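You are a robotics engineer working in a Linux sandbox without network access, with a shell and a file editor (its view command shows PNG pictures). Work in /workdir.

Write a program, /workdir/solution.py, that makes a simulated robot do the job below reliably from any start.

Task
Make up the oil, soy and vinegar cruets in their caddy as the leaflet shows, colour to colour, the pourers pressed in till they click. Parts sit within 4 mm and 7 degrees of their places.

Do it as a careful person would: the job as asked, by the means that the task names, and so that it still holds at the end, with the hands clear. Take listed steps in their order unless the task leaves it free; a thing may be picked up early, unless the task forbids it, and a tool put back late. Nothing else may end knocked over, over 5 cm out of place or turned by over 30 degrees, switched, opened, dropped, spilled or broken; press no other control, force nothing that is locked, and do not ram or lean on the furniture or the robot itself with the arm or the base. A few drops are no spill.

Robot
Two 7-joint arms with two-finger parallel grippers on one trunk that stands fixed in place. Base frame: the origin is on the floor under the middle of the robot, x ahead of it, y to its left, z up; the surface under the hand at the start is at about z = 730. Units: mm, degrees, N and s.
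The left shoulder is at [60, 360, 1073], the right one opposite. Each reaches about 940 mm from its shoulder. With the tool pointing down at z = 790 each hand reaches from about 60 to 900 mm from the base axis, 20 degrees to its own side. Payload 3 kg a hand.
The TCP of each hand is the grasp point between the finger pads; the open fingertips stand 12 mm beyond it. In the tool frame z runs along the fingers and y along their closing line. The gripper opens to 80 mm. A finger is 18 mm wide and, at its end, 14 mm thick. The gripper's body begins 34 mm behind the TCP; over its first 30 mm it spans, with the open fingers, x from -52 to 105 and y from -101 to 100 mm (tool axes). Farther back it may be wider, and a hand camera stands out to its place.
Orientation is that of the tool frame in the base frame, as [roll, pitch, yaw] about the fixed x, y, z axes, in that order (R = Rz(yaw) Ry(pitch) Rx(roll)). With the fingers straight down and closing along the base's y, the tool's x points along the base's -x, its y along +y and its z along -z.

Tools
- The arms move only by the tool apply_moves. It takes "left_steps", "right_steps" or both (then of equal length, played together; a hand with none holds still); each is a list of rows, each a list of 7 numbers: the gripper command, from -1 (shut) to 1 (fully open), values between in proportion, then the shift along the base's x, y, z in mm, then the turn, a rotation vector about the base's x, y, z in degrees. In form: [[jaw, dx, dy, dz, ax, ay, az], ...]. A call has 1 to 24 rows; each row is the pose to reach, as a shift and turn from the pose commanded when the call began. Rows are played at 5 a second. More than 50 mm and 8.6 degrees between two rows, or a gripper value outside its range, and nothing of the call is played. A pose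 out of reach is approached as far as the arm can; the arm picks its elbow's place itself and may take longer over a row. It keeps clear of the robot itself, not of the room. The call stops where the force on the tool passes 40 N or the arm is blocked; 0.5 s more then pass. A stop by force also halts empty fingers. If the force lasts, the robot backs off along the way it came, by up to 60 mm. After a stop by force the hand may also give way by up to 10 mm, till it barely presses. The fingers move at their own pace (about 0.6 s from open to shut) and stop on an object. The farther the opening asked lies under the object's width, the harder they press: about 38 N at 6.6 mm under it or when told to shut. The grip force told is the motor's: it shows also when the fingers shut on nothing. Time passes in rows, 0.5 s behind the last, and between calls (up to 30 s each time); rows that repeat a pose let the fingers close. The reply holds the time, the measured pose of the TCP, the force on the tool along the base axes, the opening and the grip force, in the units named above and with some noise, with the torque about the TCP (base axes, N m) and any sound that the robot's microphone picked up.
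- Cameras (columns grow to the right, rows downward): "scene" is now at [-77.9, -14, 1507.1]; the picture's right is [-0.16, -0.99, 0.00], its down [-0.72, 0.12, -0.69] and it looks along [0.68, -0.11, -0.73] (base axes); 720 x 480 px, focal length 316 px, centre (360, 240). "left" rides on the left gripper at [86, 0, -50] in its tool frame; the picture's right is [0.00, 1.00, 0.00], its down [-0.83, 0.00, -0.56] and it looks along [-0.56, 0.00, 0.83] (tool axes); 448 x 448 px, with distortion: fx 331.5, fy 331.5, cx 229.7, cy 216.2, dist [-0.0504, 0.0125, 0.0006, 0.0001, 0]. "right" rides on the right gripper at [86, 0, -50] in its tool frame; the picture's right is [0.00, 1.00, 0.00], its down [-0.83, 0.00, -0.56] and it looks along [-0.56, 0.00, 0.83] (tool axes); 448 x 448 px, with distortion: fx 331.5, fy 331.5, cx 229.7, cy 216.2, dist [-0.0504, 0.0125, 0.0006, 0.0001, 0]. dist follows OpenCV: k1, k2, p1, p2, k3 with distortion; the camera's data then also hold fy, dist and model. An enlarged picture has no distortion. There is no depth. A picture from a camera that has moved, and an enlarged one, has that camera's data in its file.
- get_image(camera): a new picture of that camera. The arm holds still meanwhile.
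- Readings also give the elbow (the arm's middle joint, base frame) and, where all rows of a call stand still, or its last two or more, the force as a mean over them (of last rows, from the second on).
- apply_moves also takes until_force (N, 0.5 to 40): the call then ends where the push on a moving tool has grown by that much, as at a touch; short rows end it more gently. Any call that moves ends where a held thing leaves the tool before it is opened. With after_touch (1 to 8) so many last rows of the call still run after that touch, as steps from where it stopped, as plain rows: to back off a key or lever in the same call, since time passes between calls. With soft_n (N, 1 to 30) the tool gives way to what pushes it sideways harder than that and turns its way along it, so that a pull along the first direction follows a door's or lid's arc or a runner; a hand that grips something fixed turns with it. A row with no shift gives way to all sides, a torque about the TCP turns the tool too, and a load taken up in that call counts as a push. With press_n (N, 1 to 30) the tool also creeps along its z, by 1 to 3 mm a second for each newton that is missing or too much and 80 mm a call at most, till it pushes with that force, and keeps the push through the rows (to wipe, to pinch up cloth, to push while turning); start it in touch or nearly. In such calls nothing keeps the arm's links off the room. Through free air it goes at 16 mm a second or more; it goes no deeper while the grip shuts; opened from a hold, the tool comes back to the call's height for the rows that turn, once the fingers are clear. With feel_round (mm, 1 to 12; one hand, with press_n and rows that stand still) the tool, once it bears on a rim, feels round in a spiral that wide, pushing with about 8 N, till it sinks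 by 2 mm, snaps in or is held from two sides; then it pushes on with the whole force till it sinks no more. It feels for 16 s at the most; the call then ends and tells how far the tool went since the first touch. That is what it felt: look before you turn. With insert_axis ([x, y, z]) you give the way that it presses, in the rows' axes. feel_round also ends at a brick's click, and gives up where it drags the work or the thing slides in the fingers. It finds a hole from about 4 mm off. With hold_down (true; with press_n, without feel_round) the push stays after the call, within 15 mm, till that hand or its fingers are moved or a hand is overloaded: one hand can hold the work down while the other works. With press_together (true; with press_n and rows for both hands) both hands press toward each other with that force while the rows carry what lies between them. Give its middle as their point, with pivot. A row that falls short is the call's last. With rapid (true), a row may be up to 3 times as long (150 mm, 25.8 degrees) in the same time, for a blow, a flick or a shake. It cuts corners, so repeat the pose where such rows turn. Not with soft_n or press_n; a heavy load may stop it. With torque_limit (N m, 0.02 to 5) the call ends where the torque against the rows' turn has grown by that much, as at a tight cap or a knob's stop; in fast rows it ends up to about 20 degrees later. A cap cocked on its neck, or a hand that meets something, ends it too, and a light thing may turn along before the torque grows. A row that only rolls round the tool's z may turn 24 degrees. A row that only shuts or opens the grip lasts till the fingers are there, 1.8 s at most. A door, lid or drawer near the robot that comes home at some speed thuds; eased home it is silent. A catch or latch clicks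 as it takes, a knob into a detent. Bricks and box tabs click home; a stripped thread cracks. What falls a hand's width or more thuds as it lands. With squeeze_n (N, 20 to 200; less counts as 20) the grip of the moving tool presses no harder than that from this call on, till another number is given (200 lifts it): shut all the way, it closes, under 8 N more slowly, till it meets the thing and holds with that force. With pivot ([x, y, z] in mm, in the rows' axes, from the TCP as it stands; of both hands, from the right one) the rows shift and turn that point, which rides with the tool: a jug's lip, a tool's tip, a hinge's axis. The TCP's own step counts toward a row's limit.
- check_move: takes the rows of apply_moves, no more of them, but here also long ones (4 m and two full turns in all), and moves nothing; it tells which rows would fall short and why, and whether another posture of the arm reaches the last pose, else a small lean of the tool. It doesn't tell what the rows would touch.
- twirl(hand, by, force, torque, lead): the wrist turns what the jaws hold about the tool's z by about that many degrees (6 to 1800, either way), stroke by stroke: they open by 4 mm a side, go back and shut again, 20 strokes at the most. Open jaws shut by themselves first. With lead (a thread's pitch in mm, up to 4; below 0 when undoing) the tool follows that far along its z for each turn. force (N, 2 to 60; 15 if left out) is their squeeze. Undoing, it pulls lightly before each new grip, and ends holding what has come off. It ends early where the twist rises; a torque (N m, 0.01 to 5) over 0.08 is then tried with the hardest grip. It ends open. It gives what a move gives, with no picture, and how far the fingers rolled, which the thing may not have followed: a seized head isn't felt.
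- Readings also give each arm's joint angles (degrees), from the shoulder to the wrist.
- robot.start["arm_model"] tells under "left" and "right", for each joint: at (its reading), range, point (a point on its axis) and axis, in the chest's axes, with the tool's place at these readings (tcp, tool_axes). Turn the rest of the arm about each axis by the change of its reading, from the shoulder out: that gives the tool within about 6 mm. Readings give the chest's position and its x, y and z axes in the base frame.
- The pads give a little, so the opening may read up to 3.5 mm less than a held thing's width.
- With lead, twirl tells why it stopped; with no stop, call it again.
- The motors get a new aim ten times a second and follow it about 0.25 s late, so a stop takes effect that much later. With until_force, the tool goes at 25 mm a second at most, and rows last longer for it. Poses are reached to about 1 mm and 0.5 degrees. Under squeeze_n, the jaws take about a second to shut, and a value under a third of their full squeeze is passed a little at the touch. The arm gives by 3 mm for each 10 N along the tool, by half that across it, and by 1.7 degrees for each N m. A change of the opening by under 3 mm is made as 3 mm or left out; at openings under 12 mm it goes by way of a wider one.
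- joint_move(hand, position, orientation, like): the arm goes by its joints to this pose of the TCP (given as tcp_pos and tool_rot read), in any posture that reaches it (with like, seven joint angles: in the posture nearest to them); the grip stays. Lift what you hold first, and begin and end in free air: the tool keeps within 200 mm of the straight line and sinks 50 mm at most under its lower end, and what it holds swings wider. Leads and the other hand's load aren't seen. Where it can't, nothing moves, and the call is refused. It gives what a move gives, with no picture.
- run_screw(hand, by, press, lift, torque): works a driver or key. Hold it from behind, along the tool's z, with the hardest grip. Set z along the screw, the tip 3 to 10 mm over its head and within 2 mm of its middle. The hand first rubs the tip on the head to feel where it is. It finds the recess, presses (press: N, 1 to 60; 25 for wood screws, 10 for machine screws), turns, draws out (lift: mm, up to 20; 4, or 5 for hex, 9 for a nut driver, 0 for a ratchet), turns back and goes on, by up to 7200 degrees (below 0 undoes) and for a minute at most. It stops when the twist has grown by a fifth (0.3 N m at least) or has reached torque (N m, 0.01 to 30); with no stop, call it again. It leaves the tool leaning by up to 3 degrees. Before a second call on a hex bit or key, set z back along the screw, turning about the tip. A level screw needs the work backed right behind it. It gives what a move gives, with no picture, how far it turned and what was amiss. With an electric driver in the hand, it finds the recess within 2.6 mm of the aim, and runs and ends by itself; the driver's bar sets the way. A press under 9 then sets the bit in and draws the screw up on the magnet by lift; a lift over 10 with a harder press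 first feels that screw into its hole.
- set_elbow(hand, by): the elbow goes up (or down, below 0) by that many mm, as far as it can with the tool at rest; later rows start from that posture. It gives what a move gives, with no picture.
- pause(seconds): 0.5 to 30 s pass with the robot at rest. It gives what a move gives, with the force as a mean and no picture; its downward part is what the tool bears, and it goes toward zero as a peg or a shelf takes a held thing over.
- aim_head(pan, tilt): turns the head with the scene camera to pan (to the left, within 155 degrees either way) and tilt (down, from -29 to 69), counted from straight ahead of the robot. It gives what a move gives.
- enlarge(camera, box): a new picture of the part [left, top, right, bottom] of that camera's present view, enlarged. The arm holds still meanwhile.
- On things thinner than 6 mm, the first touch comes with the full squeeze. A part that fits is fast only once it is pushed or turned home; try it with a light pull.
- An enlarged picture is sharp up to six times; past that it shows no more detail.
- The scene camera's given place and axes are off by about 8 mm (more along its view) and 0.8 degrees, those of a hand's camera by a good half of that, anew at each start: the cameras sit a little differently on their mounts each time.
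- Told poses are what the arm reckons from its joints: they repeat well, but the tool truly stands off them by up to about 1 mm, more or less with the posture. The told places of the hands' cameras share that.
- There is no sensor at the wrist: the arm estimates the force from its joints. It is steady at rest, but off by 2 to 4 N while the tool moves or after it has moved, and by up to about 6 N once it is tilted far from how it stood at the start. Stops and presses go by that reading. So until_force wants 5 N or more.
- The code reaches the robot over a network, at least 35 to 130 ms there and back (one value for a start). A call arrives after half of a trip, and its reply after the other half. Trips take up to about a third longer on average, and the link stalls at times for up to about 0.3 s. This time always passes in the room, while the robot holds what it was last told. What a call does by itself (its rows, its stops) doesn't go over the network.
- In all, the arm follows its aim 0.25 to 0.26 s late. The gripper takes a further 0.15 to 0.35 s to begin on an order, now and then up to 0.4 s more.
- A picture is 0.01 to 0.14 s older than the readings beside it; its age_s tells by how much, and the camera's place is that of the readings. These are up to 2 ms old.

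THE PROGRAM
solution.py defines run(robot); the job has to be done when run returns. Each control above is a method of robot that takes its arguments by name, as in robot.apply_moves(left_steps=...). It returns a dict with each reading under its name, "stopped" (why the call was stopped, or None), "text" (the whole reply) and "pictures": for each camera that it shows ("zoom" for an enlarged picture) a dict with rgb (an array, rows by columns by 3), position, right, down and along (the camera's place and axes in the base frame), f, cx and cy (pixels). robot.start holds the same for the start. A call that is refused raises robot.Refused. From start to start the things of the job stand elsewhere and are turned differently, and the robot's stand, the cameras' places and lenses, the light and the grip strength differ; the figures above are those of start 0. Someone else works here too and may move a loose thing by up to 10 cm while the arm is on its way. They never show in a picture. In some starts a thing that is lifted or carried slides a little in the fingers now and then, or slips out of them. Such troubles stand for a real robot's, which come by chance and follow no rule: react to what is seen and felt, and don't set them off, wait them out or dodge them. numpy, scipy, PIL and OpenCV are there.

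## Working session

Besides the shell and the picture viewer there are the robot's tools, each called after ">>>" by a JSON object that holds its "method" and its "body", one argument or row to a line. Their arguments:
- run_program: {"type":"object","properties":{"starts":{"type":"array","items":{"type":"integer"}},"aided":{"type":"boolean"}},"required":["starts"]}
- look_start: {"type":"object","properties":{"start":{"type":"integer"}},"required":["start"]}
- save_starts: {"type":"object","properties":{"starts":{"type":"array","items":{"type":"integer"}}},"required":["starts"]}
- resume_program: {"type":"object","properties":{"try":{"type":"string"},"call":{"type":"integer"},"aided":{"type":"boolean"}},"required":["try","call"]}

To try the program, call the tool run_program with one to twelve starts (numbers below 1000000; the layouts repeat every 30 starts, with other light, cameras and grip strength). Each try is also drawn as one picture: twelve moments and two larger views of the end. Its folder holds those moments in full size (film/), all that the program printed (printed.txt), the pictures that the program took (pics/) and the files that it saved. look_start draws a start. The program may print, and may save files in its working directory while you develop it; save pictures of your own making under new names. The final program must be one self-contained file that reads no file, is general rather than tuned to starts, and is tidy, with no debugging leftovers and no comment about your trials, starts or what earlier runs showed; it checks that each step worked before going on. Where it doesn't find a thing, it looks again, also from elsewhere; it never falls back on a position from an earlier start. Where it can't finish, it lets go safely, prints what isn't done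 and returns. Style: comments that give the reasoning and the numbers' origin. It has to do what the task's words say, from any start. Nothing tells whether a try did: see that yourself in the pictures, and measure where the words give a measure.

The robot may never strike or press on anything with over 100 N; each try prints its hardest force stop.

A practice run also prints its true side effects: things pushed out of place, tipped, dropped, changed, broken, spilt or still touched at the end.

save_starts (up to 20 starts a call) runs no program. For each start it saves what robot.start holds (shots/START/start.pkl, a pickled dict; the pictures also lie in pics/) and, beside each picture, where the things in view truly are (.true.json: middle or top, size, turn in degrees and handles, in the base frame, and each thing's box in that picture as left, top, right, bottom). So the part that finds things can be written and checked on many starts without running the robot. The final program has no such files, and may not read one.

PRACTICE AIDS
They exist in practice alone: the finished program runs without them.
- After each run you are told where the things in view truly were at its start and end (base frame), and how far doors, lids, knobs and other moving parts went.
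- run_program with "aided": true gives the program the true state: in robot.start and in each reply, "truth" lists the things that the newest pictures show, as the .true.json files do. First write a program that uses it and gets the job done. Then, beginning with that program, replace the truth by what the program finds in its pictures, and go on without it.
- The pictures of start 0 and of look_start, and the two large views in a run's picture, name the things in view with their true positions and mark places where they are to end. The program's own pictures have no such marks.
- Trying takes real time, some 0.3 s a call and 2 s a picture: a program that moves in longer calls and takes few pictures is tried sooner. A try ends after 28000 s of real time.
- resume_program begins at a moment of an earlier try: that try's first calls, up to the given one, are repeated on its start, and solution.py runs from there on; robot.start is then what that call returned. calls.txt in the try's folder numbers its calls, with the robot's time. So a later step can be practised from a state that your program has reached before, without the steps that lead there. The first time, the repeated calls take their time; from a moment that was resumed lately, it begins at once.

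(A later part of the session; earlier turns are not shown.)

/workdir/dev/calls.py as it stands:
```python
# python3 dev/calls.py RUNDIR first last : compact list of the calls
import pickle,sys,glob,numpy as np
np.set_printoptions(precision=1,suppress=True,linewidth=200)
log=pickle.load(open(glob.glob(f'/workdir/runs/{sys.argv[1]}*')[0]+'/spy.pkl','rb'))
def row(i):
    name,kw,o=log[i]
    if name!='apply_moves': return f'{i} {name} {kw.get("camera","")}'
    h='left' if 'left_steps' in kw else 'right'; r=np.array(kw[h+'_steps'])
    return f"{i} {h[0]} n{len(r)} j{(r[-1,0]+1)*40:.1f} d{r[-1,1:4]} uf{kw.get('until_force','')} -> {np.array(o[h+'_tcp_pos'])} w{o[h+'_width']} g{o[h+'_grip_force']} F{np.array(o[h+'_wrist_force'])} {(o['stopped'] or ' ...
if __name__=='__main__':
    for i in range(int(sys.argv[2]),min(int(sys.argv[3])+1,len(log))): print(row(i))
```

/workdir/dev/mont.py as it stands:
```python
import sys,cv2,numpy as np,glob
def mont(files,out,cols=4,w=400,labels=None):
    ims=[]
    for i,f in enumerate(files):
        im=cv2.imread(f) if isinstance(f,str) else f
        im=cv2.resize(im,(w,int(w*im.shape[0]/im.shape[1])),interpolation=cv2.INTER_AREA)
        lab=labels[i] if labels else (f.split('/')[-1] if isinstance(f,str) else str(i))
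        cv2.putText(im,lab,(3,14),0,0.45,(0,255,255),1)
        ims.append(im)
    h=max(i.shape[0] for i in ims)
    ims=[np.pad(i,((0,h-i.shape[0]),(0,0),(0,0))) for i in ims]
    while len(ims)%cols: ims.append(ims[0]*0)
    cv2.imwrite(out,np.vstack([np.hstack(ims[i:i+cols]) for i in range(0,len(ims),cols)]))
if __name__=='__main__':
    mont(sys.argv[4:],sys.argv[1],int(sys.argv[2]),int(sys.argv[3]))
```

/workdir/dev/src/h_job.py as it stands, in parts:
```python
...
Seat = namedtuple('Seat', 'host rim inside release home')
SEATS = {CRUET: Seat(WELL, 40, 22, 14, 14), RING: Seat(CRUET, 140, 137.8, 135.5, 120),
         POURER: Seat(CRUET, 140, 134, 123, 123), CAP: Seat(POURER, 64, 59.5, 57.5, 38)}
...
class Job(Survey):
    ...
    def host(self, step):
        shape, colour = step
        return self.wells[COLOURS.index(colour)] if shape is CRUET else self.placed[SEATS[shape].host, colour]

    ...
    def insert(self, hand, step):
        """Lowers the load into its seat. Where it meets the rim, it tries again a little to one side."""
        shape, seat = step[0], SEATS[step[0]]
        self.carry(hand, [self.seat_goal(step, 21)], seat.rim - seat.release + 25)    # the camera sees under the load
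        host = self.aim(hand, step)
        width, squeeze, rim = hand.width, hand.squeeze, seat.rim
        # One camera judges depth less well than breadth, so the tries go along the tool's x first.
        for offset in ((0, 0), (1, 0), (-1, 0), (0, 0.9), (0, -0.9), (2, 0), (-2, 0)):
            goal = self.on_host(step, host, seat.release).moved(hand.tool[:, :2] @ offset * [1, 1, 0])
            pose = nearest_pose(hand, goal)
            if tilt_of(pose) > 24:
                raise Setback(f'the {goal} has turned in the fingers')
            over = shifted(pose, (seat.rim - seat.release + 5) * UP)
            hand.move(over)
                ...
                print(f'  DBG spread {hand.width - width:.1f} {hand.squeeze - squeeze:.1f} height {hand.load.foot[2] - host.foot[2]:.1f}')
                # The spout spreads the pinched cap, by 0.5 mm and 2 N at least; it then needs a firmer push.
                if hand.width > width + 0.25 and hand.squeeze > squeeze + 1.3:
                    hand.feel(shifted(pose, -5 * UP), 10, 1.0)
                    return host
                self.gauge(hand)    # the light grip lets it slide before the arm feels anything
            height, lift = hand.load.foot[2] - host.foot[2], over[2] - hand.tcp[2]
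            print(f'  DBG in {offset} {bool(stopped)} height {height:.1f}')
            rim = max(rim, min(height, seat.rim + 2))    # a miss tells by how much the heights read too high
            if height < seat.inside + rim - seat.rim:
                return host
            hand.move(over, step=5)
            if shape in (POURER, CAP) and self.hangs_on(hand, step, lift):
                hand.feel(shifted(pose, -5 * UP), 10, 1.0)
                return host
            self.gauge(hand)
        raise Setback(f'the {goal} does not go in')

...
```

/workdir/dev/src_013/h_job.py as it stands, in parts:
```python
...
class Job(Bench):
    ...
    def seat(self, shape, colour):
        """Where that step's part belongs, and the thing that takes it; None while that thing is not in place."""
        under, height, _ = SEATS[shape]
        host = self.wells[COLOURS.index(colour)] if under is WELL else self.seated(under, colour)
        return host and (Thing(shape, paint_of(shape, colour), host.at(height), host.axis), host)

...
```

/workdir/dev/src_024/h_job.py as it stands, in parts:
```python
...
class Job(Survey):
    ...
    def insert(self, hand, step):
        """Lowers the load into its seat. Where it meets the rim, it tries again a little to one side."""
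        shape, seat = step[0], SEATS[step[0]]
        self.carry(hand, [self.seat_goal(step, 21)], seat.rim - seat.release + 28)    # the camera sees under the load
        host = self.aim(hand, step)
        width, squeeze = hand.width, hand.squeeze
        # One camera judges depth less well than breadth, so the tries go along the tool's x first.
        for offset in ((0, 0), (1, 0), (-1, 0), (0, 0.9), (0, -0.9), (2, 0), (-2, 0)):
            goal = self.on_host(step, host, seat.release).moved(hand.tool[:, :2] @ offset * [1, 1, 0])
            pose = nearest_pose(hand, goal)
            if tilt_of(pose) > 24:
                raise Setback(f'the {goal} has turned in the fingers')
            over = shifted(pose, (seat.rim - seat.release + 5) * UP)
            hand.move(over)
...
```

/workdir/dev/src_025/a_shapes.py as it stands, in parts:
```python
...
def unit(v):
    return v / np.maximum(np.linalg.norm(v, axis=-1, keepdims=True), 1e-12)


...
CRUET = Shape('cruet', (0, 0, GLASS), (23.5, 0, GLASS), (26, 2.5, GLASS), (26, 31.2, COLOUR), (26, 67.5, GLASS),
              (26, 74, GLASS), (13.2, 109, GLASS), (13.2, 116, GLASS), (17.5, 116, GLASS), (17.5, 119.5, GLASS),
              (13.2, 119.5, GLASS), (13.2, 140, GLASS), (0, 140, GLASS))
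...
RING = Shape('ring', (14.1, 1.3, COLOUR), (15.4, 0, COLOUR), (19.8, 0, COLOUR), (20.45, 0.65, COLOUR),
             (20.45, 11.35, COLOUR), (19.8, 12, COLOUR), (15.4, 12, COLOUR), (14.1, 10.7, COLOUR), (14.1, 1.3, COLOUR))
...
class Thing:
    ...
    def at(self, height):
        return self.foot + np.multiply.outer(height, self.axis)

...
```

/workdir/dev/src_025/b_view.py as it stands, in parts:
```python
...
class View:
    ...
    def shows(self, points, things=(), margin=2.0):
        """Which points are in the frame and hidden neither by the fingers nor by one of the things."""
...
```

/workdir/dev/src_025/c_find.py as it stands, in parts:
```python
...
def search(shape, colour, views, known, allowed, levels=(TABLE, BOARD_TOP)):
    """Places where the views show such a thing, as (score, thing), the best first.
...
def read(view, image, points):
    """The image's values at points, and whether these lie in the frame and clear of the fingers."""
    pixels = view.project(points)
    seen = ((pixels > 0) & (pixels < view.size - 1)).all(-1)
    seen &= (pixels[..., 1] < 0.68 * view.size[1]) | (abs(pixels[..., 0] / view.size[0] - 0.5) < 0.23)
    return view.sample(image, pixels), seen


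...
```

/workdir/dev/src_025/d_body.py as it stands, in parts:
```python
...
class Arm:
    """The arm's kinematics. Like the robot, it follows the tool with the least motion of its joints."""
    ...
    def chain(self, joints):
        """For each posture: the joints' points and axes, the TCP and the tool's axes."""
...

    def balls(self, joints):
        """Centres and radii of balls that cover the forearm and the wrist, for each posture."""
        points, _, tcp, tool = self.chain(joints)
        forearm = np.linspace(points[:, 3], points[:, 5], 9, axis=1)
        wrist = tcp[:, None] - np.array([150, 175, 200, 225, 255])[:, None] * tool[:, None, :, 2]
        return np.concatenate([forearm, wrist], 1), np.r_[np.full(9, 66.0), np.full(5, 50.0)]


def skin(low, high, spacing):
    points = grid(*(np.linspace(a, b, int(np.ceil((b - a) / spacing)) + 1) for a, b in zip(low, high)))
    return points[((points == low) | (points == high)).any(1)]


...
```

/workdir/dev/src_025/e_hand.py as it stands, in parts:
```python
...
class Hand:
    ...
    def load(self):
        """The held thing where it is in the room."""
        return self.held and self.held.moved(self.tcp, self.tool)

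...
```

```bash
cd /workdir; export OMP_NUM_THREADS=1 OPENBLAS_NUM_THREADS=1; cat > /tmp/g.py <<'E'
exec(open('/workdir/dev/dv.py').read())
import re
def tr(run):
    t=open(f'/workdir/runs/{run}/printed.txt').read()
    m=re.search(r'DBG board (\[.*?\]) leaflet (\[.*?\]) wells (\[.*?\]) (\[.*?\]) (\[.*?\])',t)
    return [np.array(g.strip('[]').split(),float) for g in m.groups()]
for run,calls in (('025_start6',(404,420)),('025_start20',(426,543)),('025_start23',(405,414))):
    log=pickle.load(open(f'/workdir/runs/{run}/spy.pkl','rb'))
    board,leaf,*W=tr(run)
    print(run,board,leaf,W)
    for c in calls:
        n,kw,o=log[c]; h='left' if 'left_steps' in kw else 'right'
        arm=Arm(h,log[0][2]); q=np.array(o[h+'_joint angles'])[None]
        P,A,tcp,tool=arm.chain(q)
        print(c,h,'tcp',tcp[0],o[h+'_tcp_pos'],o[h+'_tool_rot'],'elbow',o[h+'_elbow'])
        print('  P3..6',P[0,3],P[0,4],P[0,5],P[0,6],' A4',A[0,4],'A5',A[0,5])
        B,R=arm.balls(q)
        for w in W:
            top=np.r_[w[:2],943]
            d=np.linalg.norm(B[0]-top,axis=1)
            # local coords in link5 frame
            z=unit(P[0,5]-P[0,3]); 
            e=top-P[0,5]; ax=A[0,4]*np.sign(A[0,4]@z); y=A[0,5]; x=np.cross(y,ax)
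            print('    top',top,'gap',(d-R).min().round(1),(d-R).argmin(),'link5 coords',np.array([e@x,e@y,e@ax]))
E
python3 /tmp/g.py
```

```text
025_start6 [723.05 -70.74  -0.02] [ 172.   -300.08    0.  ] [array([703.11,  17.38, 741.95]), array([703.08, -70.7 , 742.01]), array([ 703.04, -158.79,  742.03])]
404 right tcp [ 806.83 -259.84  788.68] [806.1, -258.8, 787.9] [-179.9, 1.2, -165.2] elbow [363.1, -281.0, 1167.1]
  P3..6 [ 362.74 -281.77 1167.65] [ 714.05 -259.67  993.58] [ 714.05 -259.67  993.58] [ 804.51 -260.09  888.65]  A4 [ 0.79 -0.   -0.62] A5 [0.01 1.   0.  ]
    top [703.11  17.38 943.  ] gap 215.8 8 link5 coords [ 48.51 276.83  21.17]
    top [703.08 -70.7  943.  ] gap 129.9 8 link5 coords [ 47.92 188.75  21.57]
    top [ 703.04 -158.79  943.  ] gap 47.4 8 link5 coords [ 47.34 100.66  21.96]
420 right tcp [ 807.07 -256.77  787.01] [806.8, -257.8, 787.2] [179.0, 1.3, 164.9] elbow [361.0, -269.8, 1163.3]
  P3..6 [ 360.7  -269.48 1163.05] [ 713.66 -254.22  991.6 ] [ 713.66 -254.22  991.6 ] [ 804.37 -257.95  886.96]  A4 [ 0.8  -0.04 -0.6 ] A5 [0.06 1.   0.01]
    top [703.11  17.38 943.  ] gap 210.1 8 link5 coords [ 57.21 269.91  10.89]
    top [703.08 -70.7  943.  ] gap 124.1 8 link5 coords [ 53.29 181.97  14.14]
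    top [ 703.04 -158.79  943.  ] gap 41.6 8 link5 coords [49.38 94.03 17.38]
025_start20 [672.84  31.17   0.05] [ 174.   -299.82    0.  ] [array([652.58, 119.17, 742.04]), array([652.65,  31.05, 742.01]), array([652.75, -57.06, 741.93])]
426 left tcp [746.62 135.16 782.43] [746.3, 133.7, 782.6] [179.8, -1.0, -14.9] elbow [369.1, 348.1, 1179.0]
  P3..6 [ 368.48  348.13 1179.03] [671.93 188.1  987.87] [671.93 188.1  987.87] [745.04 135.84 882.42]  A4 [-0.63  0.45  0.63] A5 [0.59 0.81 0.  ]
    top [652.58 119.17 943.  ] gap 18.5 8 link5 coords [ 18.85 -67.36  47.4 ]
    top [652.65  31.05 943.  ] gap 89.9 9 link5 coords [ -14.11 -138.75   87.18]
    top [652.75 -57.06 943.  ] gap 164.2 9 link5 coords [ -47.08 -210.12  126.97]
543 left tcp [747.79 133.78 791.25] [747.5, 132.8, 790.2] [-179.7, -0.8, -44.9] elbow [359.0, 314.0, 1196.0]
  P3..6 [ 358.73  314.97 1196.58] [667.66 177.52 996.82] [667.66 177.52 996.82] [746.29 134.34 891.24]  A4 [-0.65  0.36  0.67] A5 [0.48 0.88 0.  ]
    top [652.58 119.17 943.  ] gap 14.8 8 link5 coords [ 29.82 -58.44  47.16]
    top [652.65  31.05 943.  ] gap 89.2 9 link5 coords [   1.13 -135.53   78.78]
    top [652.75 -57.06 943.  ] gap 163.1 9 link5 coords [ -27.58 -212.59  110.42]
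025_start23 [ 673.07 -120.51   -0.02] [ 174.   -300.08    1.  ] [array([652.96, -31.89, 742.04]), array([ 652.97, -120.05,  742.  ]), array([ 652.97, -208.21,  741.95])]
405 right tcp [ 787.94 -341.82  810.67] [787.4, -342.0, 810.0] [179.9, 28.1, 121.7] elbow [336.0, -253.9, 1211.0]
  P3..6 [ 336.06 -253.8  1211.4 ] [ 654.3  -290.24  984.15] [ 654.3  -290.24  984.15] [ 762.86 -301.8   898.81]  A4 [ 0.67 -0.17 -0.72] A5 [-0.27  0.84 -0.46]
    top [652.96 -31.89 943.  ] gap 188.3 13 link5 coords [-108.55  237.46  -16.41]
    top [ 652.97 -120.05  943.  ] gap 109.1 8 link5 coords [-63.88 163.03  -1.03]
    top [ 652.97 -208.21  943.  ] gap 25.8 8 link5 coords [-19.21  88.6   14.34]
414 right tcp [ 787.83 -342.14  809.65] [787.3, -341.6, 808.8] [179.9, 28.1, 121.3] elbow [337.0, -257.0, 1212.0]
  P3..6 [ 337.05 -257.05 1211.9 ] [ 655.1  -291.4   984.07] [ 655.1  -291.4   984.07] [ 763.02 -301.95  897.78]  A4 [ 0.67 -0.17 -0.72] A5 [-0.29  0.84 -0.46]
    top [652.96 -31.89 943.  ] gap 187.9 13 link5 coords [-112.4   237.    -15.07]
    top [ 652.97 -120.05  943.  ] gap 110.2 8 link5 coords [-66.53 163.16  -0.38]
    top [ 652.97 -208.21  943.  ] gap 26.8 8 link5 coords [-20.66  89.33  14.3 ]
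```

```bash
cd /workdir; export OMP_NUM_THREADS=1 OPENBLAS_NUM_THREADS=1; cat > /tmp/g2.py <<'E'
exec(open('/workdir/dev/dv.py').read())
ims=[]
for s in (0,4):
    st=pickle.load(open(f'/workdir/shots/{s}/start.pkl','rb'))
    p=st['pictures']['scene']; k=2
    im=cv2.resize(np.ascontiguousarray(p['rgb'][:,:,::-1]),None,fx=k,fy=k,interpolation=cv2.INTER_CUBIC)
    def pr(X):
        d=X-np.array(p['position']); z=d@p['along']
        return k*np.array([p['cx']+p['f']*(d@p['right'])/z,p['cy']+p['f']*(d@p['down'])/z]), k*p['f']/z
    for h in ('left','right'):
        arm=Arm(h,st); P,A,tcp,tool=arm.chain(np.array(st[h+'_joint angles'])[None])
        back=unit(P[0,3]-P[0,5]); inn=-arm.side*A[0,5]
        for b,y,r in ((0,0,66),(0,40,57),(0,90,57),(60,85,50),(120,80,50),(180,45,58),(240,0,66)):
            q,sc=pr(P[0,5]+b*back+y*inn); cv2.circle(im,tuple(q.astype(int)),int(r*sc),(0,255,255),1)
        print(h,A[0,5],P[0,5])
    ims.append(im)
cv2.imwrite('/tmp/m.png',ims[0])
E
python3 /tmp/g2.py
```

```text
left [ 0.34  0.94 -0.  ] [ 416.63  221.65 1248.39]
right [-0.23  0.97  0.  ] [ 521.57 -250.55 1278.38]
left [-0.21  0.98 -0.  ] [ 431.8   437.53 1211.68]
right [ 0.41  0.91 -0.  ] [ 363.52 -494.33 1281.2 ]
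```

View /tmp/m.png

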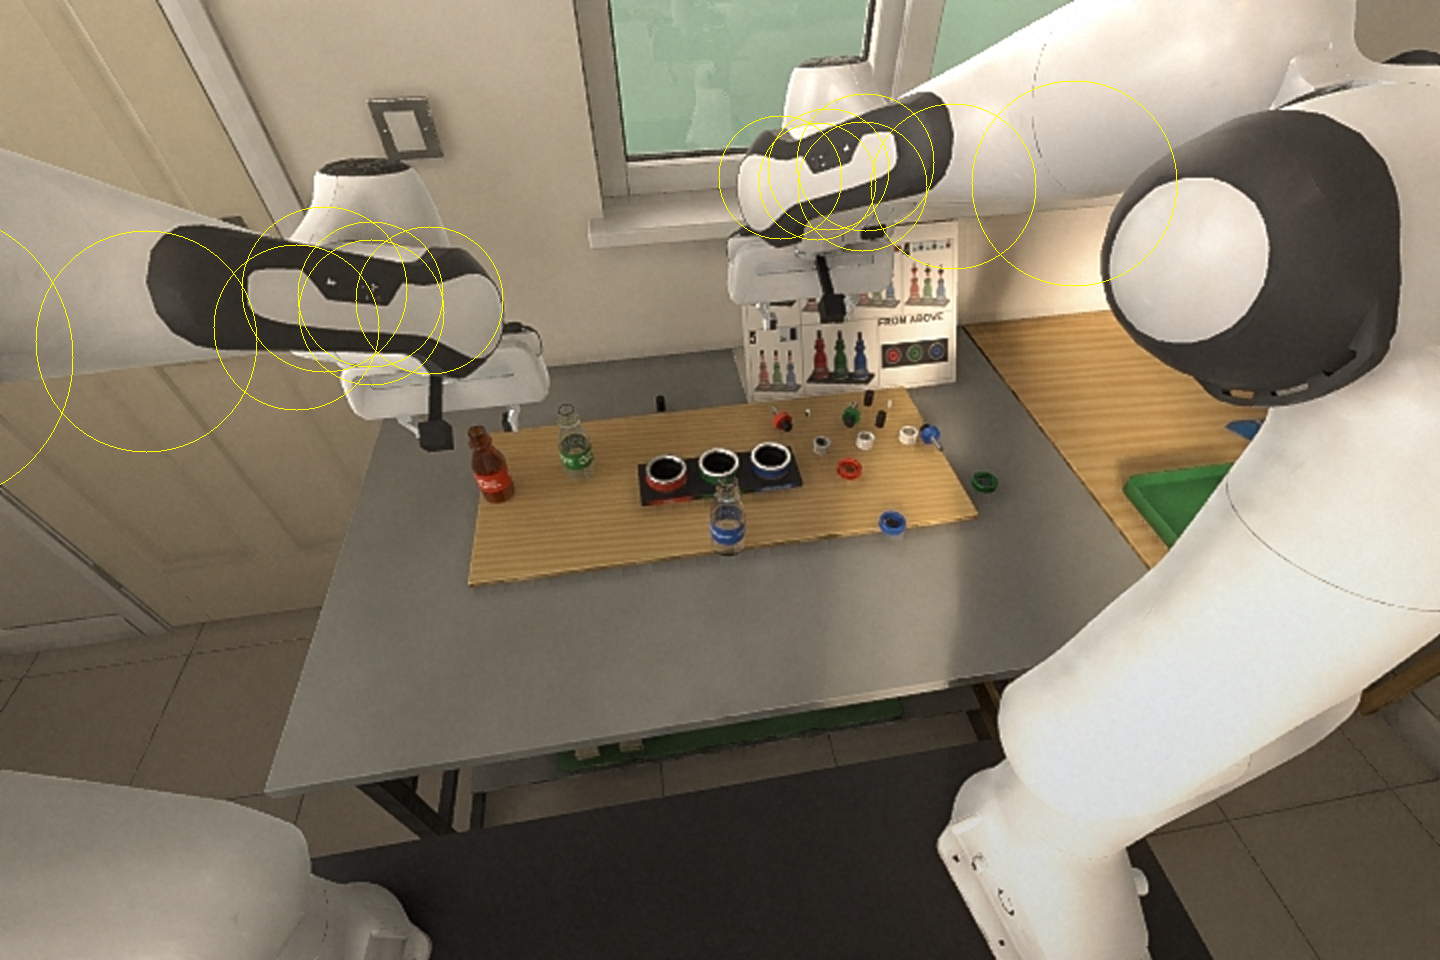

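```bash
cd /workdir; export OMP_NUM_THREADS=1 OPENBLAS_NUM_THREADS=1; python3 - <<'E'
p='dev/src/d_body.py'; s=open(p).read()
old=s[s.index('    def balls(self, joints):'):s.index('def skin(')]
new='''    def balls(self, joints):
        """Centres and radii of balls that cover the forearm and the wrist, for each posture. At the wrist the
        forearm stands out by 140 mm toward the robot's middle, as the head's camera shows."""
        points, axes, tcp, tool = self.chain(joints)
        forearm = np.linspace(points[:, 3], points[:, 5], 9, axis=1)
        wrist = tcp[:, None] - np.array([150, 175, 200, 225, 255])[:, None] * tool[:, None, :, 2]
        bulge = points[:, 5:6] + self.side * np.array([[0, -35], [0, -62], [0, -88], [50, -80], [100, -70]]) @ axes[:, 4:6]
        return np.concatenate([forearm, wrist, bulge], 1), np.repeat([66.0, 50.0, 57.0], [9, 5, 5])


'''
open(p,'w').write(s.replace(old,new))
E
sed -i 's/top=np.r_\[w\[:2\],943\]/top=np.r_[w[:2],896 if "23" in run else 943]/' /tmp/g.py; cat >> /tmp/g.py <<'E'
        print('   bulge',B[0,-5:])
E
python3 /tmp/g.py | grep -A4 -E "gap -?[0-9]\.|gap -|bulge" | cut -c1-120 | grep -E "gap -?[0-9]\.|gap -|bulge|^ \["
```

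```text
    top [ 703.04 -158.79  943.  ] gap -3.3 16 link5 coords [ 47.34 100.66  21.96]
   bulge [[ 714.33 -224.67  993.66]
 [ 714.54 -197.67  993.73]
 [ 714.75 -171.67  993.8 ]
 [ 675.27 -179.43 1024.54]
 [ 635.77 -189.19 1055.28]]
    top [ 703.04 -158.79  943.  ] gap -4.3 16 link5 coords [49.38 94.03 17.38]
   bulge [[ 715.64 -219.27  992.07]
 [ 717.17 -192.32  992.42]
 [ 718.64 -166.36  992.76]
 [ 678.4  -172.49 1022.88]
 [ 638.05 -180.61 1052.98]]
    top [652.58 119.17 943.  ] gap -5.7 15 link5 coords [ 18.85 -67.36  47.4 ]
   bulge [[ 651.44  159.73  987.75]
 [ 635.63  137.84  987.66]
 [ 620.4   116.77  987.57]
 [ 593.69  145.8  1019.32]
 [ 568.16  176.45 1051.08]]
    top [652.58 119.17 943.  ] gap -1.1 15 link5 coords [ 29.82 -58.44  47.16]
   bulge [[ 650.72  146.89  996.77]
 [ 637.66  123.26  996.73]
 [ 625.08  100.51  996.69]
 [ 596.44  125.43 1030.19]
 [ 568.76  152.09 1063.7 ]]
    top [ 652.97 -208.21  896.  ] gap -3.7 16 link5 coords [  5.3  110.27  48.08]
   bulge [[ 644.74 -260.69  968.01]
 [ 637.37 -237.9   955.55]
 [ 630.28 -215.95  943.56]
 [ 598.76 -213.98  983.15]
 [ 567.8  -213.71 1023.66]]
    top [ 652.97 -208.21  896.  ] gap -3.4 16 link5 coords [  3.58 111.11  48.16]
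   bulge [[ 644.99 -262.08  967.84]
 [ 637.18 -239.47  955.32]
 [ 629.66 -217.69  943.27]
 [ 598.32 -216.07  983.  ]
 [ 567.55 -216.11 1023.66]]
```

```bash
cd /workdir; sed -i 's/np.repeat(\[66.0, 50.0, 57.0\]/np.repeat([66.0, 50.0, 61.0]/' dev/src/d_body.py; grep -n -B12 -A22 "green ring does not sit" runs/025_start5/printed.txt | cut -c1-170; python3 dev/calls.py 025_start5 262 274 | cut -c1-150; python3 dev/calls.py 025_start5 300 312 | cut -c1-150
```

```text
85-  DBG in (0, 0) True height 136.5
86-  DBG after 0.88 [-0.28 -0.56 -0.44] tilt 0.2
87-  DBG inspect green ring 0.94 [ 579.01 -363.    747.99] [ 0. -0.  1.] moved [-0.05  0.47 -0.01]
88-DBG green ring: seat right cost 2.3 (14.5, 9.6, 0, 0, 15.65) 17.0 lean 0 [ 579.01 -378.65  758.49    0.      0.      0.  ]
89-  DBG hover 0.93 [-0.3  -0.17 -0.07]
90-  DBG width 8.2 33.5 9.6
91-  DBG gauge 0.92 [ 0.   -0.44  0.99] 0.1
92-  DBG gauge 0.82 [0.02 0.92 0.72] 0.1
93-  DBG aim 0.62 [-0.61  1.27  0.01]
94-  DBG in (0, 0) True height 137.5
95-  DBG after 0.89 [-0.33 -0.64 13.29] tilt 15.4
96-  DBG verify green ring [0.49 1.   1.   1.   1.   0.3  0.23 0.44 0.36 1.   1.   1.   0.35] [-0.27 -2.27 13.24] tilt 16.8
97:Setback: the green ring does not sit in its place
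98-  DBG inspect green ring 1.00 [651.17  26.19 895.21] [-0.19 -0.22  0.96] moved [ 0.05 -0.03 -0.03]
99-DBG green ring: move right cost 7.2 (17, 40.9, 4.5, 28, 0) 56.9 lean 10 [648.96  23.57 907.73   5.82  -3.75  43.91]
100-  DBG hover 0.91 [-0.02  1.49  0.05]
101-  DBG width 39.4 32.6 40.9
102-Setback: the right hand did not get where it was sent (stopped in row 4 (right hand): the held thing left the tool; the commanded pose is now the measured one)
103-  DBG gauge 0.32 [-0.65  0.06  3.91] 0.1
104-  DBG put [ 438.5 -160.   730. ] [0. 0. 1.] [ 439.42 -159.54  752.97   -4.91    8.52   29.9 ] False [-0.02 -0.26 -0.87]
105-  DBG inspect green ring 0.99 [ 437.36 -161.34  735.99] [ 0. -0.  1.] moved [-1.14 -1.34 -0.01]
106-DBG green ring: seat left cost 2.7 (14.5, 9.6, 0, 0, -15.65) 17.0 lean 0 [ 450.91 -153.52  746.49    0.      0.    -60.  ]
107-  DBG hover 1.00 [-1.08 -1.79  0.05]
108-  DBG width 8.2 33.9 9.6
109-  DBG gauge 0.99 [ 0.02 -1.34 -0.83] 0.0
110-  DBG gauge 0.92 [ 0.03 -0.11  0.65] 0.0
111-  DBG aim 0.77 [-0.99  0.78  0.01]
112-  DBG in (0, 0) True height 137.1
113-  DBG after 0.95 [ 0.37 -0.16 -0.07] tilt 0.1
114-  DBG inspect blue ring 1.00 [ 509.67 -372.64  743.57] [-0.19 -0.39  0.9 ] moved [-0.35  0.42  0.09]
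115-DBG blue ring: move right cost 7.6 (17, 40.9, 4.5, 28, 0) 56.9 lean 10 [ 507.34 -377.41  755.41   14.53   -6.06   57.94]
116-  DBG hover 0.99 [ 0.2  -0.84 -0.01]
117-  DBG width 27.3 6.6 40.9
118-  DBG gauge 0.29 [-0.31  0.01 -1.07] 0.0
119-  DBG gauge 0.34 [ 0.17  0.01 -1.11] 0.0
262 r n14 j0.0 d[ 81.3 392.6  -0.1] uf -> [660.1  14.6 964. ] w8.2 g33.2 F[ 0.  -0.3 -1.9]  
263 r n3 j0.0 d[ -0.1  -0.1 -20.2] uf -> [660.   14.3 944. ] w8.2 g34.2 F[ 0.1  1.  -0.8]  
264 enlarge right
265 enlarge right
266 r n2 j0.0 d[ -0.2   0.4 -24.3] uf -> [659.9  13.8 919.1] w8.2 g34.5 F[ 0.8 -0.7 -1. ]  
267 r n8 j0.0 d[ -0.1   0.3 -10.9] uf7 -> [660.1  14.6 911.9] w8.2 g34.0 F[-0.1 -0.3 -0.5] stopped in row 8 (right hand): 
268 r n2 j17.0 d[0. 0. 0.] uf -> [660.1  14.7 911.9] w17.2 g0.0 F[ 0.  -1.   0.1]  
269 r n5 j17.0 d[ 0.   0.1 35. ] uf -> [659.6  14.5 947.7] w17.2 g0.1 F[ 0.5 -0.6 -0.8]  
270 enlarge right
271 r n19 j17.0 d[-160.  -574.6  122.9] uf -> [ 499.5 -560.3 1070.8] w17.2 g0.0 F[-0.8  0.7 -0.7]  
272 joint_move 
273 l n17 j17.0 d[ 125.1 -515.2  -64.7] uf -> [ 625.1   44.7 1004.6] w16.8 g0.1 F[-2.3 -0.2  1.5]  
274 get_image left
300 r n2 j36.6 d[0. 0. 0.] uf -> [649.4  25.5 908. ] w39.8 g15.2 F[-0.3 -0.2 -0.8]  
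301 r n2 j29.6 d[0. 0. 0.] uf -> [649.4  25.6 908. ] w39.4 g32.8 F[-0.4 -0.1 -0.8]  
302 r n2 j37.0 d[0. 0. 0.] uf -> [649.4  25.5 908. ] w39.8 g14.8 F[-0.3 -0.1 -0.8]  
303 r n2 j30.0 d[0. 0. 0.] uf -> [649.4  25.6 908. ] w39.4 g32.5 F[-0.3 -0.1 -0.8]  
304 r n2 j37.4 d[0. 0. 0.] uf -> [649.4  25.6 908. ] w39.8 g12.3 F[-0.4 -0.1 -0.8]  
305 r n2 j30.4 d[0. 0. 0.] uf -> [649.4  25.5 908. ] w39.4 g31.9 F[-0.3 -0.1 -0.8]  
306 r n2 j37.8 d[0. 0. 0.] uf -> [649.4  25.5 908. ] w39.8 g11.6 F[-0.4 -0.1 -0.8]  
307 r n2 j30.8 d[0. 0. 0.] uf -> [649.4  25.5 908. ] w39.4 g32.6 F[-0.4 -0.1 -0.8]  
308 r n4 j30.8 d[ 0.5  0.4 25.2] uf -> [649.4  25.6 933.4] w30.8 g3.4 F[-0.2 -0.4 -0.5] stopped in row 4 (right hand): 
309 r n5 j30.8 d[ 0.  0. 45.] uf -> [649.5  25.3 979. ] w30.8 g3.4 F[ 1.1 -0.2 -0.5]  
310 r n24 j30.8 d[-115.  -101.4 -100.9] uf -> [534.2 -75.3 877.7] w30.8 g3.3 F[ 0.  -0.7 -0.9]  
311 r n21 j30.8 d[-95.  -83.8 -83.7] uf -> [ 440.1 -159.4  793.6] w30.8 g3.4 F[ 1.3 -0.5 -0.6]  
312 r n5 j30.8 d[ -0.2  -0.  -24.9] uf -> [ 439.  -159.7  768.5] w30.8 g3.5 F[ 1.5 -0.9  0.5]  
```

```bash
cd /workdir; grep -n -B10 -A20 "green ring does not sit" runs/025_start23/printed.txt | cut -c1-170; python3 dev/calls.py 025_start23 232 240 | cut -c1-150; grep -n -B22 -A8 "blue ring does not go" runs/025_start3/printed.txt | cut -c1-170
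```

```text
70-  DBG inspect green ring 0.94 [ 524.95 -381.87  747.99] [ 0. -0.  1.] moved [-0.27  0.26  0.01]
71-DBG green ring: seat right cost 3.0 (14.5, 9.6, 0, 0, -15.65) 17.0 lean 0 [ 524.95 -366.22  758.49    0.      0.      0.  ]
72-  DBG hover 0.92 [-0.4  -0.33 -0.08]
73-  DBG width 8.0 31.0 9.6
74-  DBG gauge 0.69 [ 0.02 -0.89  1.26] 0.0
75-  DBG gauge 0.68 [ 0.03 -0.    0.49] 0.0
76-  DBG aim 0.71 [-0.53  0.62 -0.  ]
77-  DBG in (0, 0) True height 137.7
78-  DBG after 0.93 [-0.85 -0.21 13.46] tilt 15.1
79-  DBG verify green ring [0.95 0.95 0.95 0.95 0.95 0.55 0.55 0.87 0.95 0.95 0.95 0.95 0.49] [-0.79  0.21 13.74] tilt 16.9
80:Setback: the green ring does not sit in its place
81-  DBG inspect green ring 0.97 [ 651.39 -119.65  895.75] [-0.28 -0.09  0.96] moved [-0.08  0.    0.  ]
82-DBG green ring: move right cost 7.2 (17, 40.9, 4.5, 28, 0) 56.9 lean 10 [ 648.12 -120.8   908.25    3.05   -6.42   14.32]
83-  DBG hover 0.94 [-0.44 -0.2  -0.08]
84-  DBG width 39.4 28.7 40.9
85-Setback: the right hand did not get where it was sent (stopped in row 4 (right hand): the held thing left the tool; the commanded pose is now the measured one)
86-  DBG gauge 0.32 [-0.75  0.16  4.7 ] 0.1
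87-  DBG put [ 438.07 -160.    730.  ] [0. 0. 1.] [ 438.32 -160.04  753.91   -4.83    8.36   29.9 ] False [ 0.18  0.34 -0.81]
88-  DBG inspect green ring 0.99 [ 436.8  -161.49  735.99] [-0. -0.  1.] moved [-1.27 -1.49 -0.01]
89-DBG green ring: seat left cost 2.7 (14.5, 9.6, 0, 0, -15.65) 17.0 lean 0 [ 450.36 -153.66  746.49    0.     -0.    -60.  ]
90-  DBG hover 0.99 [ 0.18  0.16 -0.07]
91-  DBG width 7.9 31.1 9.6
92-  DBG gauge 1.00 [ 0.01 -0.57 -0.12] 0.0
93-  DBG gauge 0.98 [ 0.01 -0.3  -0.05] 0.0
94-  DBG aim 0.77 [-1.54  0.57  0.01]
95-  DBG in (0, 0) False height 136.0
96-  DBG after 0.94 [ 0.9  -0.59  0.68] tilt 1.1
97-  DBG inspect blue ring 0.98 [ 526.2  -490.09  747.99] [ 0. -0.  1.] moved [-0.21  0.03 -0.  ]
98-DBG blue ring: seat right cost 2.8 (14.5, 9.6, 0, 0, -15.65) 17.0 lean 0 [ 530.25 -474.97  758.49    0.      0.    -15.  ]
99-  DBG hover 0.96 [-0.58 -0.1  -0.07]
100-  DBG width 7.9 31.0 9.6
232 enlarge right
233 enlarge right
234 r n2 j0.0 d[ -0.6   0.6 -24.5] uf -> [ 644.  -106.   920.3] w8.0 g31.4 F[-0.2  0.7 -1.5]  
235 r n8 j0.0 d[ -0.    0.1 -11.1] uf7 -> [ 644.9 -105.3  912.7] w8.0 g31.5 F[-1.4 -0.4 -1. ] stopped in row 8 (right hand): 
236 r n2 j17.0 d[0. 0. 0.] uf -> [ 644.1 -104.9  912.9] w17.0 g0.1 F[ 0.1 -0.5 -0.5]  
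237 r n5 j17.0 d[-0.8  0.4 35.2] uf -> [ 643.4 -105.   948.1] w17.0 g0.0 F[ 0.8  0.2 -0.4]  
238 enlarge right
239 r n5 j17.0 d[-21.2 -25.5  58.6] uf -> [ 622.6 -130.9 1006.8] w17.0 g0.1 F[-1.6  1.3 -1. ]  
240 get_image right
79-  DBG after 0.94 [-0.18 -0.25 -0.42] tilt 0.2
80-  DBG inspect blue ring 1.00 [ 558.03 -526.39  744.59] [-0.   -0.48  0.88] moved [-0.57 -0.12  0.47]
81-DBG blue ring: seat right cost 3.7 (14.5, 9.6, 0, 0, -15.65) 17.0 lean 0 [ 573.67 -531.47  753.81   28.61   -0.1   -90.2 ]
82-  DBG hover 1.00 [-0.16  0.02 -0.  ]
83-  DBG width 8.0 32.0 9.6
84-  DBG gauge 0.99 [ 0.31  0.83 -0.67] 0.1
85-  DBG gauge 0.95 [-0.02 -0.22 -1.44] 0.0
86-  DBG aim 0.77 [-0.56 -0.45  0.02]
87-  DBG in (0, 0) True height 140.7
88-  DBG gauge 0.88 [-0.02  0.07  0.14] 0.0
89-  DBG in (1, 0) True height 138.7
90-  DBG gauge 0.95 [-0.02 -0.11  0.39] 0.1
91-  DBG in (-1, 0) True height 140.9
92-  DBG gauge 0.95 [-0.02  0.09  0.  ] 0.1
93-  DBG in (0, 0.9) True height 139.9
94-  DBG gauge 0.95 [-0.02 -0.07 -0.36] 0.0
95-  DBG in (0, -0.9) True height 141.1
96-  DBG gauge 0.95 [-0.02 -0.13 -0.1 ] 0.0
97-  DBG in (2, 0) True height 139.0
98-  DBG gauge 0.95 [-0.02 -0.03  0.51] 0.0
99-  DBG in (-2, 0) True height 140.8
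100-  DBG gauge 0.95 [-0.02  0.06 -0.3 ] 0.0
101:Setback: the blue ring does not go in
102-  DBG gauge 0.95 [ 0.   -0.88 -0.06] 0.0
103-  DBG put [440.23 160.   730.  ] [0. 0. 1.] [426.23 167.94 744.57  -0.05  -0.45  60.1 ] True [-0.43  0.06  1.23]
104-  DBG inspect blue ring 0.99 [440.65 161.07 736.  ] [-0.  0.  1.] moved [0.42 1.07 0.  ]
105-DBG blue ring: seat right cost 2.6 (14.5, 9.6, 0, 0, 15.65) 17.0 lean 0 [454.21 153.24 746.5   -0.    -0.    60.  ]
106-  DBG hover 1.00 [ 0.55 -0.24 -0.01]
107-  DBG width 8.0 31.9 9.6
108-  DBG gauge 0.99 [-0.03 -0.85 -0.43] 0.0
109-  DBG gauge 1.00 [-0.02  0.76 -0.39] 0.0
```

```bash
cd /workdir; cat > /tmp/r.py <<'E'
import pickle,glob,re,numpy as np
for d in sorted(glob.glob('/workdir/runs/02[2-5]_start*')):
    log=pickle.load(open(d+'/spy.pkl','rb')); t=open(d+'/printed.txt').read().split('\n')
    Z=[]
    for i,(n,kw,o) in enumerate(log):
        if n=='apply_moves' and kw.get('until_force')==7:
            h='left' if 'left_steps' in kw else 'right'; r=np.array(kw[h+'_steps']); z=o[h+'_tcp_pos'][2]
            if 900<z<920 and 7<o[h+'_width']<8.7 and abs(r[-1,3])<13 and 6<len(r)<10: Z.append((z,bool(o['stopped'])))
    out=[]; ring=False
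    for l in t:
        if l.startswith('DBG ') and ':' in l: ring='ring: seat' in l
        if ring and 'DBG in ' in l: 
            z=Z.pop(0) if Z else (0,0); out.append('%s/%.1f%s'%(l.split()[-1],z[0]-908,'' if z[1] else 'n'))
        if ring and 'DBG after' in l: out.append('OK|' if float(l.split()[-1])<5 else 'BAD|')
        if ring and 'does not go' in l: out.append('NO|')
    print(d.split('/')[-1],' '.join(out))
E
python3 /tmp/r.py
```

```text
022_start10 -137.02]/0.5n OK| -136.05]/0.6n OK| -136.15]/0.4n OK|
022_start11 -136.79]/0.3n OK| -136.01]/0.2n OK| ]/0.4 OK|
022_start12 -136.45]/0.3n OK| -134.61]/0.2n OK| -136.17]/0.3n OK|
022_start7 -135.28]/0.2n OK| -135.85]/0.2n OK| -134.28]/0.2n OK|Traceback (most recent call last):
  File "/tmp/r.py", line 3, in <module>
    log=pickle.load(open(d+'/spy.pkl','rb')); t=open(d+'/printed.txt').read().split('\n')
                    ~~~~^^^^^^^^^^^^^^^^^^^
FileNotFoundError: [Errno 2] No such file or directory: '/workdir/runs/023_start0/spy.pkl'
```

```bash
cd /workdir; sed -i "s/02\[2-5\]_start/02[45]_start/" /tmp/r.py; python3 /tmp/r.py
```

```text
024_start11 136.1/0.3n OK| 135.6/0.3n OK| 135.8/0.4n OK|
024_start12 135.7/0.1n OK| 136.1/0.3n OK| 134.7/0.2n OK|
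024_start14 138.0/0.9 137.8/0.7 138.2/0.9 138.1/0.7 141.5/4.1 138.6/0.7 141.5/3.9 NO| 137.1/0.7 OK| 136.2/0.4n OK| 135.0/0.4n OK|
024_start22 135.3/0.1n OK| 135.0/0.2n OK| 135.3/0.0n OK|
024_start28 136.4/1.0n OK| 140.2/3.5 137.6/1.0 140.3/3.9 137.5/0.9 139.8/3.2 137.8/1.1 141.2/4.6 NO| 136.4/0.9n OK| 136.6/0.8n OK|
024_start8 135.0/0.4n OK| 135.6/0.3n OK| 134.8/-0.1n OK|
025_start1 137.0/0.3n OK| 135.7/0.1n OK| 137.0/0.2 OK|
025_start12 135.4/0.2n OK| 134.2/0.1n OK| 136.0/0.4n OK|
025_start2 137.1/1.0n OK| 135.8/0.9n OK| 136.2/1.0 OK|
025_start20 135.0/0.2n OK| 134.0/0.2n OK| 136.2/0.4n OK|
025_start23 136.1/0.4n OK| 137.7/4.7 BAD| 136.0/0.4n OK| 135.7/1.1n OK|
025_start3 136.2/0.2n OK| 137.2/1.2 OK| 140.7/3.1 138.7/1.2 140.9/3.8 139.9/2.8 141.1/3.6 139.0/1.4 140.8/3.7 NO| 137.3/1.3 OK|
025_start4 134.5/0.5n OK| 133.5/-0.3n OK| 134.6/-0.1n OK|
025_start5 136.5/1.0 OK| 137.5/3.9 BAD| 137.1/1.2 OK| 137.2/1.6 OK|
025_start6 134.4/-0.2n OK| 135.0/0.1n OK| 134.6/-0.2n OK|
025_start9 135.6/0.3n OK| 134.7/0.3n OK| 136.7/0.5n OK|
```

```bash
cd /workdir; python3 - <<'E'
p='dev/src/h_job.py'; s=open(p).read()
s=s.replace("RING: Seat(CRUET, 140, 137.8, 135.5, 120)","RING: Seat(CRUET, 140, 136.5, 135.5, 120)")
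s=s.replace("width, squeeze, rim = hand.width, hand.squeeze, seat.rim","width, squeeze = hand.width, hand.squeeze")
s=s.replace("""            rim = max(rim, min(height, seat.rim + 2))    # a miss tells by how much the heights read too high
            if height < seat.inside + rim - seat.rim:
""","""            # The finger inside a ring comes down on the cruet's mouth; a ring on the rim holds it 3 to 5 mm off.
            if height < seat.inside or shape is RING and hand.tcp[2] - 12 < host.at(seat.rim)[2] + 2.1:
""")
open(p,'w').write(s)
E
for s in 4 5; do echo == $s; grep -n -E "early|no way|black cap" runs/025_start$s/printed.txt | grep -v found | cut -c1-150; done
```

```text
== 4
14:DBG early red pourer [857.13  77.17 758.35] 4.0 None
15:DBG early green pourer [ 712.4  -176.89  758.37] 12.2 12.2
16:DBG early blue pourer [ 784.05 -215.    758.36] 4.8 4.8
17:DBG early black cap [ 802.05 -286.61  757.49] None None
18:DBG early black cap [851.36 160.43 757.5 ] None None
19:DBG early black cap [ 864.99 -327.16  745.5 ] 5.5 5.5
21:  DBG inspect black cap 0.97 [ 801.04 -287.04  755.71] [-0. -0. -1.] moved [-1.01 -0.43 -1.79]
22:Setback: there is no way to take the black cap
23:DBG early black cap [ 801.04 -287.04  755.71] None None
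25:  DBG inspect black cap 1.04 [ 801.36 -287.56  755.6 ] [-0. -0. -1.] moved [ 0.32 -0.52 -0.11]
26:Setback: there is no way to take the black cap
27:DBG early black cap [ 801.36 -287.56  755.6 ] None None
29:  DBG inspect black cap 0.98 [ 801.13 -286.91  755.72] [-0. -0. -1.] moved [-0.23  0.65  0.12]
30:Setback: there is no way to take the black cap
31:DBG early black cap [ 801.13 -286.91  755.72] None None
33:  DBG inspect black cap 1.06 [ 801.46 -287.5   755.68] [-0. -0. -1.] moved [ 0.33 -0.6  -0.03]
34:Setback: there is no way to take the black cap
35:DBG early black cap [ 801.46 -287.5   755.68] None None
37:  DBG inspect black cap 1.05 [ 801.22 -287.75  757.49] [ 0. -0.  1.] moved [-0.24 -0.25  1.81]
38:DBG black cap: move right cost 1.7 (22, 17, 0, 14.4, 0) 33.0 lean 10 [ 801.57 -287.75  765.96    0.     10.      0.  ]
45:  DBG inspect black cap 1.00 [851.83 160.62 757.5 ] [ 0. -0.  1.] moved [0.47 0.19 0.  ]
46:DBG black cap: move left cost 2.3 (22, 17, 0, 14.4, 0) 33.0 lean 10 [851.49 160.71 765.97  -2.59  -9.66 -15.  ]
166:  DBG inspect black cap 1.00 [482.64  -2.09 745.5 ] [ 0. -0.  1.] moved [-3.89 -2.09 -0.  ]
167:DBG black cap: seat left cost 0.4 (22, 17, 0, 14.4, 0) 33.0 lean 0 [482.64  -2.09 754.     0.     0.   -45.  ]
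178:  DBG inspect black cap 1.00 [485.94 -80.41 745.5 ] [ 0. -0.  1.] moved [-0.6  -0.41  0.  ]
179:DBG black cap: seat left cost 0.4 (22, 17, 0, 14.4, 0) 33.0 lean 0 [485.94 -80.41 754.     0.     0.   -45.  ]
189:  DBG inspect black cap 0.69 [ 863.88 -328.05  745.49] [ 0. -0.  1.] moved [-1.11 -0.89 -0.01]
190:DBG black cap: move right cost 6.1 (25, 17, 0.4, 14.4, 0) 33.0 lean 10 [ 863.53 -328.05  756.96    0.    -10.     -0.  ]
197:  DBG inspect black cap 1.00 [483.68   1.02 745.5 ] [0. 0. 1.] moved [-2.86  1.02 -0.  ]
198:DBG black cap: seat left cost 0.5 (22, 17, 0, 14.4, 0) 33.0 lean 0 [483.68   1.02 754.    -0.     0.   -45.  ]
== 5
14:DBG early red pourer [876.08  -8.46 746.36] 22.1 None
15:DBG early green pourer [ 668.73 -222.95  758.35] 12.8 12.8
16:DBG early black cap [773.34 -27.28 757.49] None None
17:DBG early black cap [ 818.81 -244.59  757.5 ] 1.8 1.8
18:DBG early black cap [ 718.92 -241.48  757.5 ] 3.3 3.3
20:  DBG inspect black cap 1.05 [772.71 -27.45 755.79] [-0.  0. -1.] moved [-0.63 -0.17 -1.7 ]
21:Setback: there is no way to take the black cap
22:DBG early black cap [772.71 -27.45 755.79] None None
24:  DBG inspect black cap 1.03 [772.25 -27.14 755.76] [-0.  0. -1.] moved [-0.46  0.31 -0.04]
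25:Setback: there is no way to take the black cap
26:DBG early black cap [772.25 -27.14 755.76] None None
28:  DBG inspect black cap 1.03 [772.43 -27.11 755.7 ] [-0.  0. -1.] moved [ 0.18  0.04 -0.05]
29:Setback: there is no way to take the black cap
30:DBG early black cap [772.43 -27.11 755.7 ] None None
32:  DBG inspect black cap 1.02 [772.36 -27.23 755.53] [-0.  0. -1.] moved [-0.07 -0.12 -0.18]
33:Setback: there is no way to take the black cap
34:DBG early black cap [772.36 -27.23 755.53] None None
36:  DBG inspect black cap 1.02 [772.47 -27.21 755.79] [-0.  0. -1.] moved [0.11 0.01 0.26]
37:Setback: there is no way to take the black cap
38:DBG early black cap [772.47 -27.21 755.79] None None
40:  DBG inspect black cap 1.01 [772.34 -27.14 755.61] [-0.  0. -1.] moved [-0.13  0.08 -0.18]
41:Setback: there is no way to take the black cap
198:  DBG inspect black cap 0.96 [ 718.99 -241.47  757.5 ] [ 0. -0.  1.] moved [0.07 0.01 0.  ]
199:DBG black cap: seat right cost 1.9 (22, 17, 0, 14.4, 0) 33.0 lean 0 [ 718.99 -241.47  766.      0.      0.      0.  ]
209:  DBG inspect black cap 1.00 [ 817.78 -243.96  757.5 ] [ 0. -0.  1.] moved [-1.02  0.63  0.  ]
210:DBG black cap: seat right cost 0.3 (22, 17, 0, 14.4, 0) 33.0 lean 0 [ 817.79 -243.96  766.      0.      0.     15.  ]
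220:  DBG inspect black cap 1.04 [773.11 -27.25 757.49] [ 0. -0.  1.] moved [ 0.77 -0.12  1.89]
221:DBG black cap: move right cost 5.5 (22, 17, 0, 14.4, 0) 33.0 lean 20 [773.46 -27.84 765.87  17.32  10.   120.  ]
226:  DBG inspect black cap 0.99 [438.16  -2.18 745.5 ] [ 0. -0.  1.] moved [-0.34 -2.18 -0.  ]
227:DBG black cap: seat right cost 0.8 (22, 17, 0, 14.4, 0) 33.0 lean 0 [438.16  -2.18 754.     0.     0.    45.  ]
```

```bash
cd /workdir; grep -h "DBG flip" runs/025_start*/printed.txt runs/024_start*/printed.txt | grep -E "\[ ?-?0\. +-?0\. +-?1\.\]" | awk '{print}' | python3 -c "
import sys,re
rows=[]
for l in sys.stdin:
    m=re.findall(r'([\d.]+) (-?[\d.]+) ([\d.]+) \[(.*?)\]',l)
    if len(m)!=2: continue
    m.sort(key=lambda a:-float(a[3].split()[2]))
    rows.append([float(x) for a in m for x in a[:3]])
import numpy as np
r=np.array(rows); print(len(r)); d=(r[:,1]+r[:,2])-(r[:,4]+r[:,5])
print(np.round(np.sort(d),2))
"
```

```text
55
[-0.23 -0.21 -0.19 -0.17 -0.17 -0.16 -0.15 -0.12 -0.07 -0.07 -0.05  0.25
  0.26  0.31  0.32  0.34  0.34  0.34  0.38  0.39  0.4   0.42  0.43  0.43
  0.47  0.47  0.48  0.49  0.49  0.5   0.51  0.52  0.52  0.53  0.54  0.55
  0.56  0.59  0.59  0.6   0.6   0.6   0.61  0.61  0.62  0.62  0.63  0.63
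  0.65  0.65  0.65  0.66  0.66  0.67  0.72]
```

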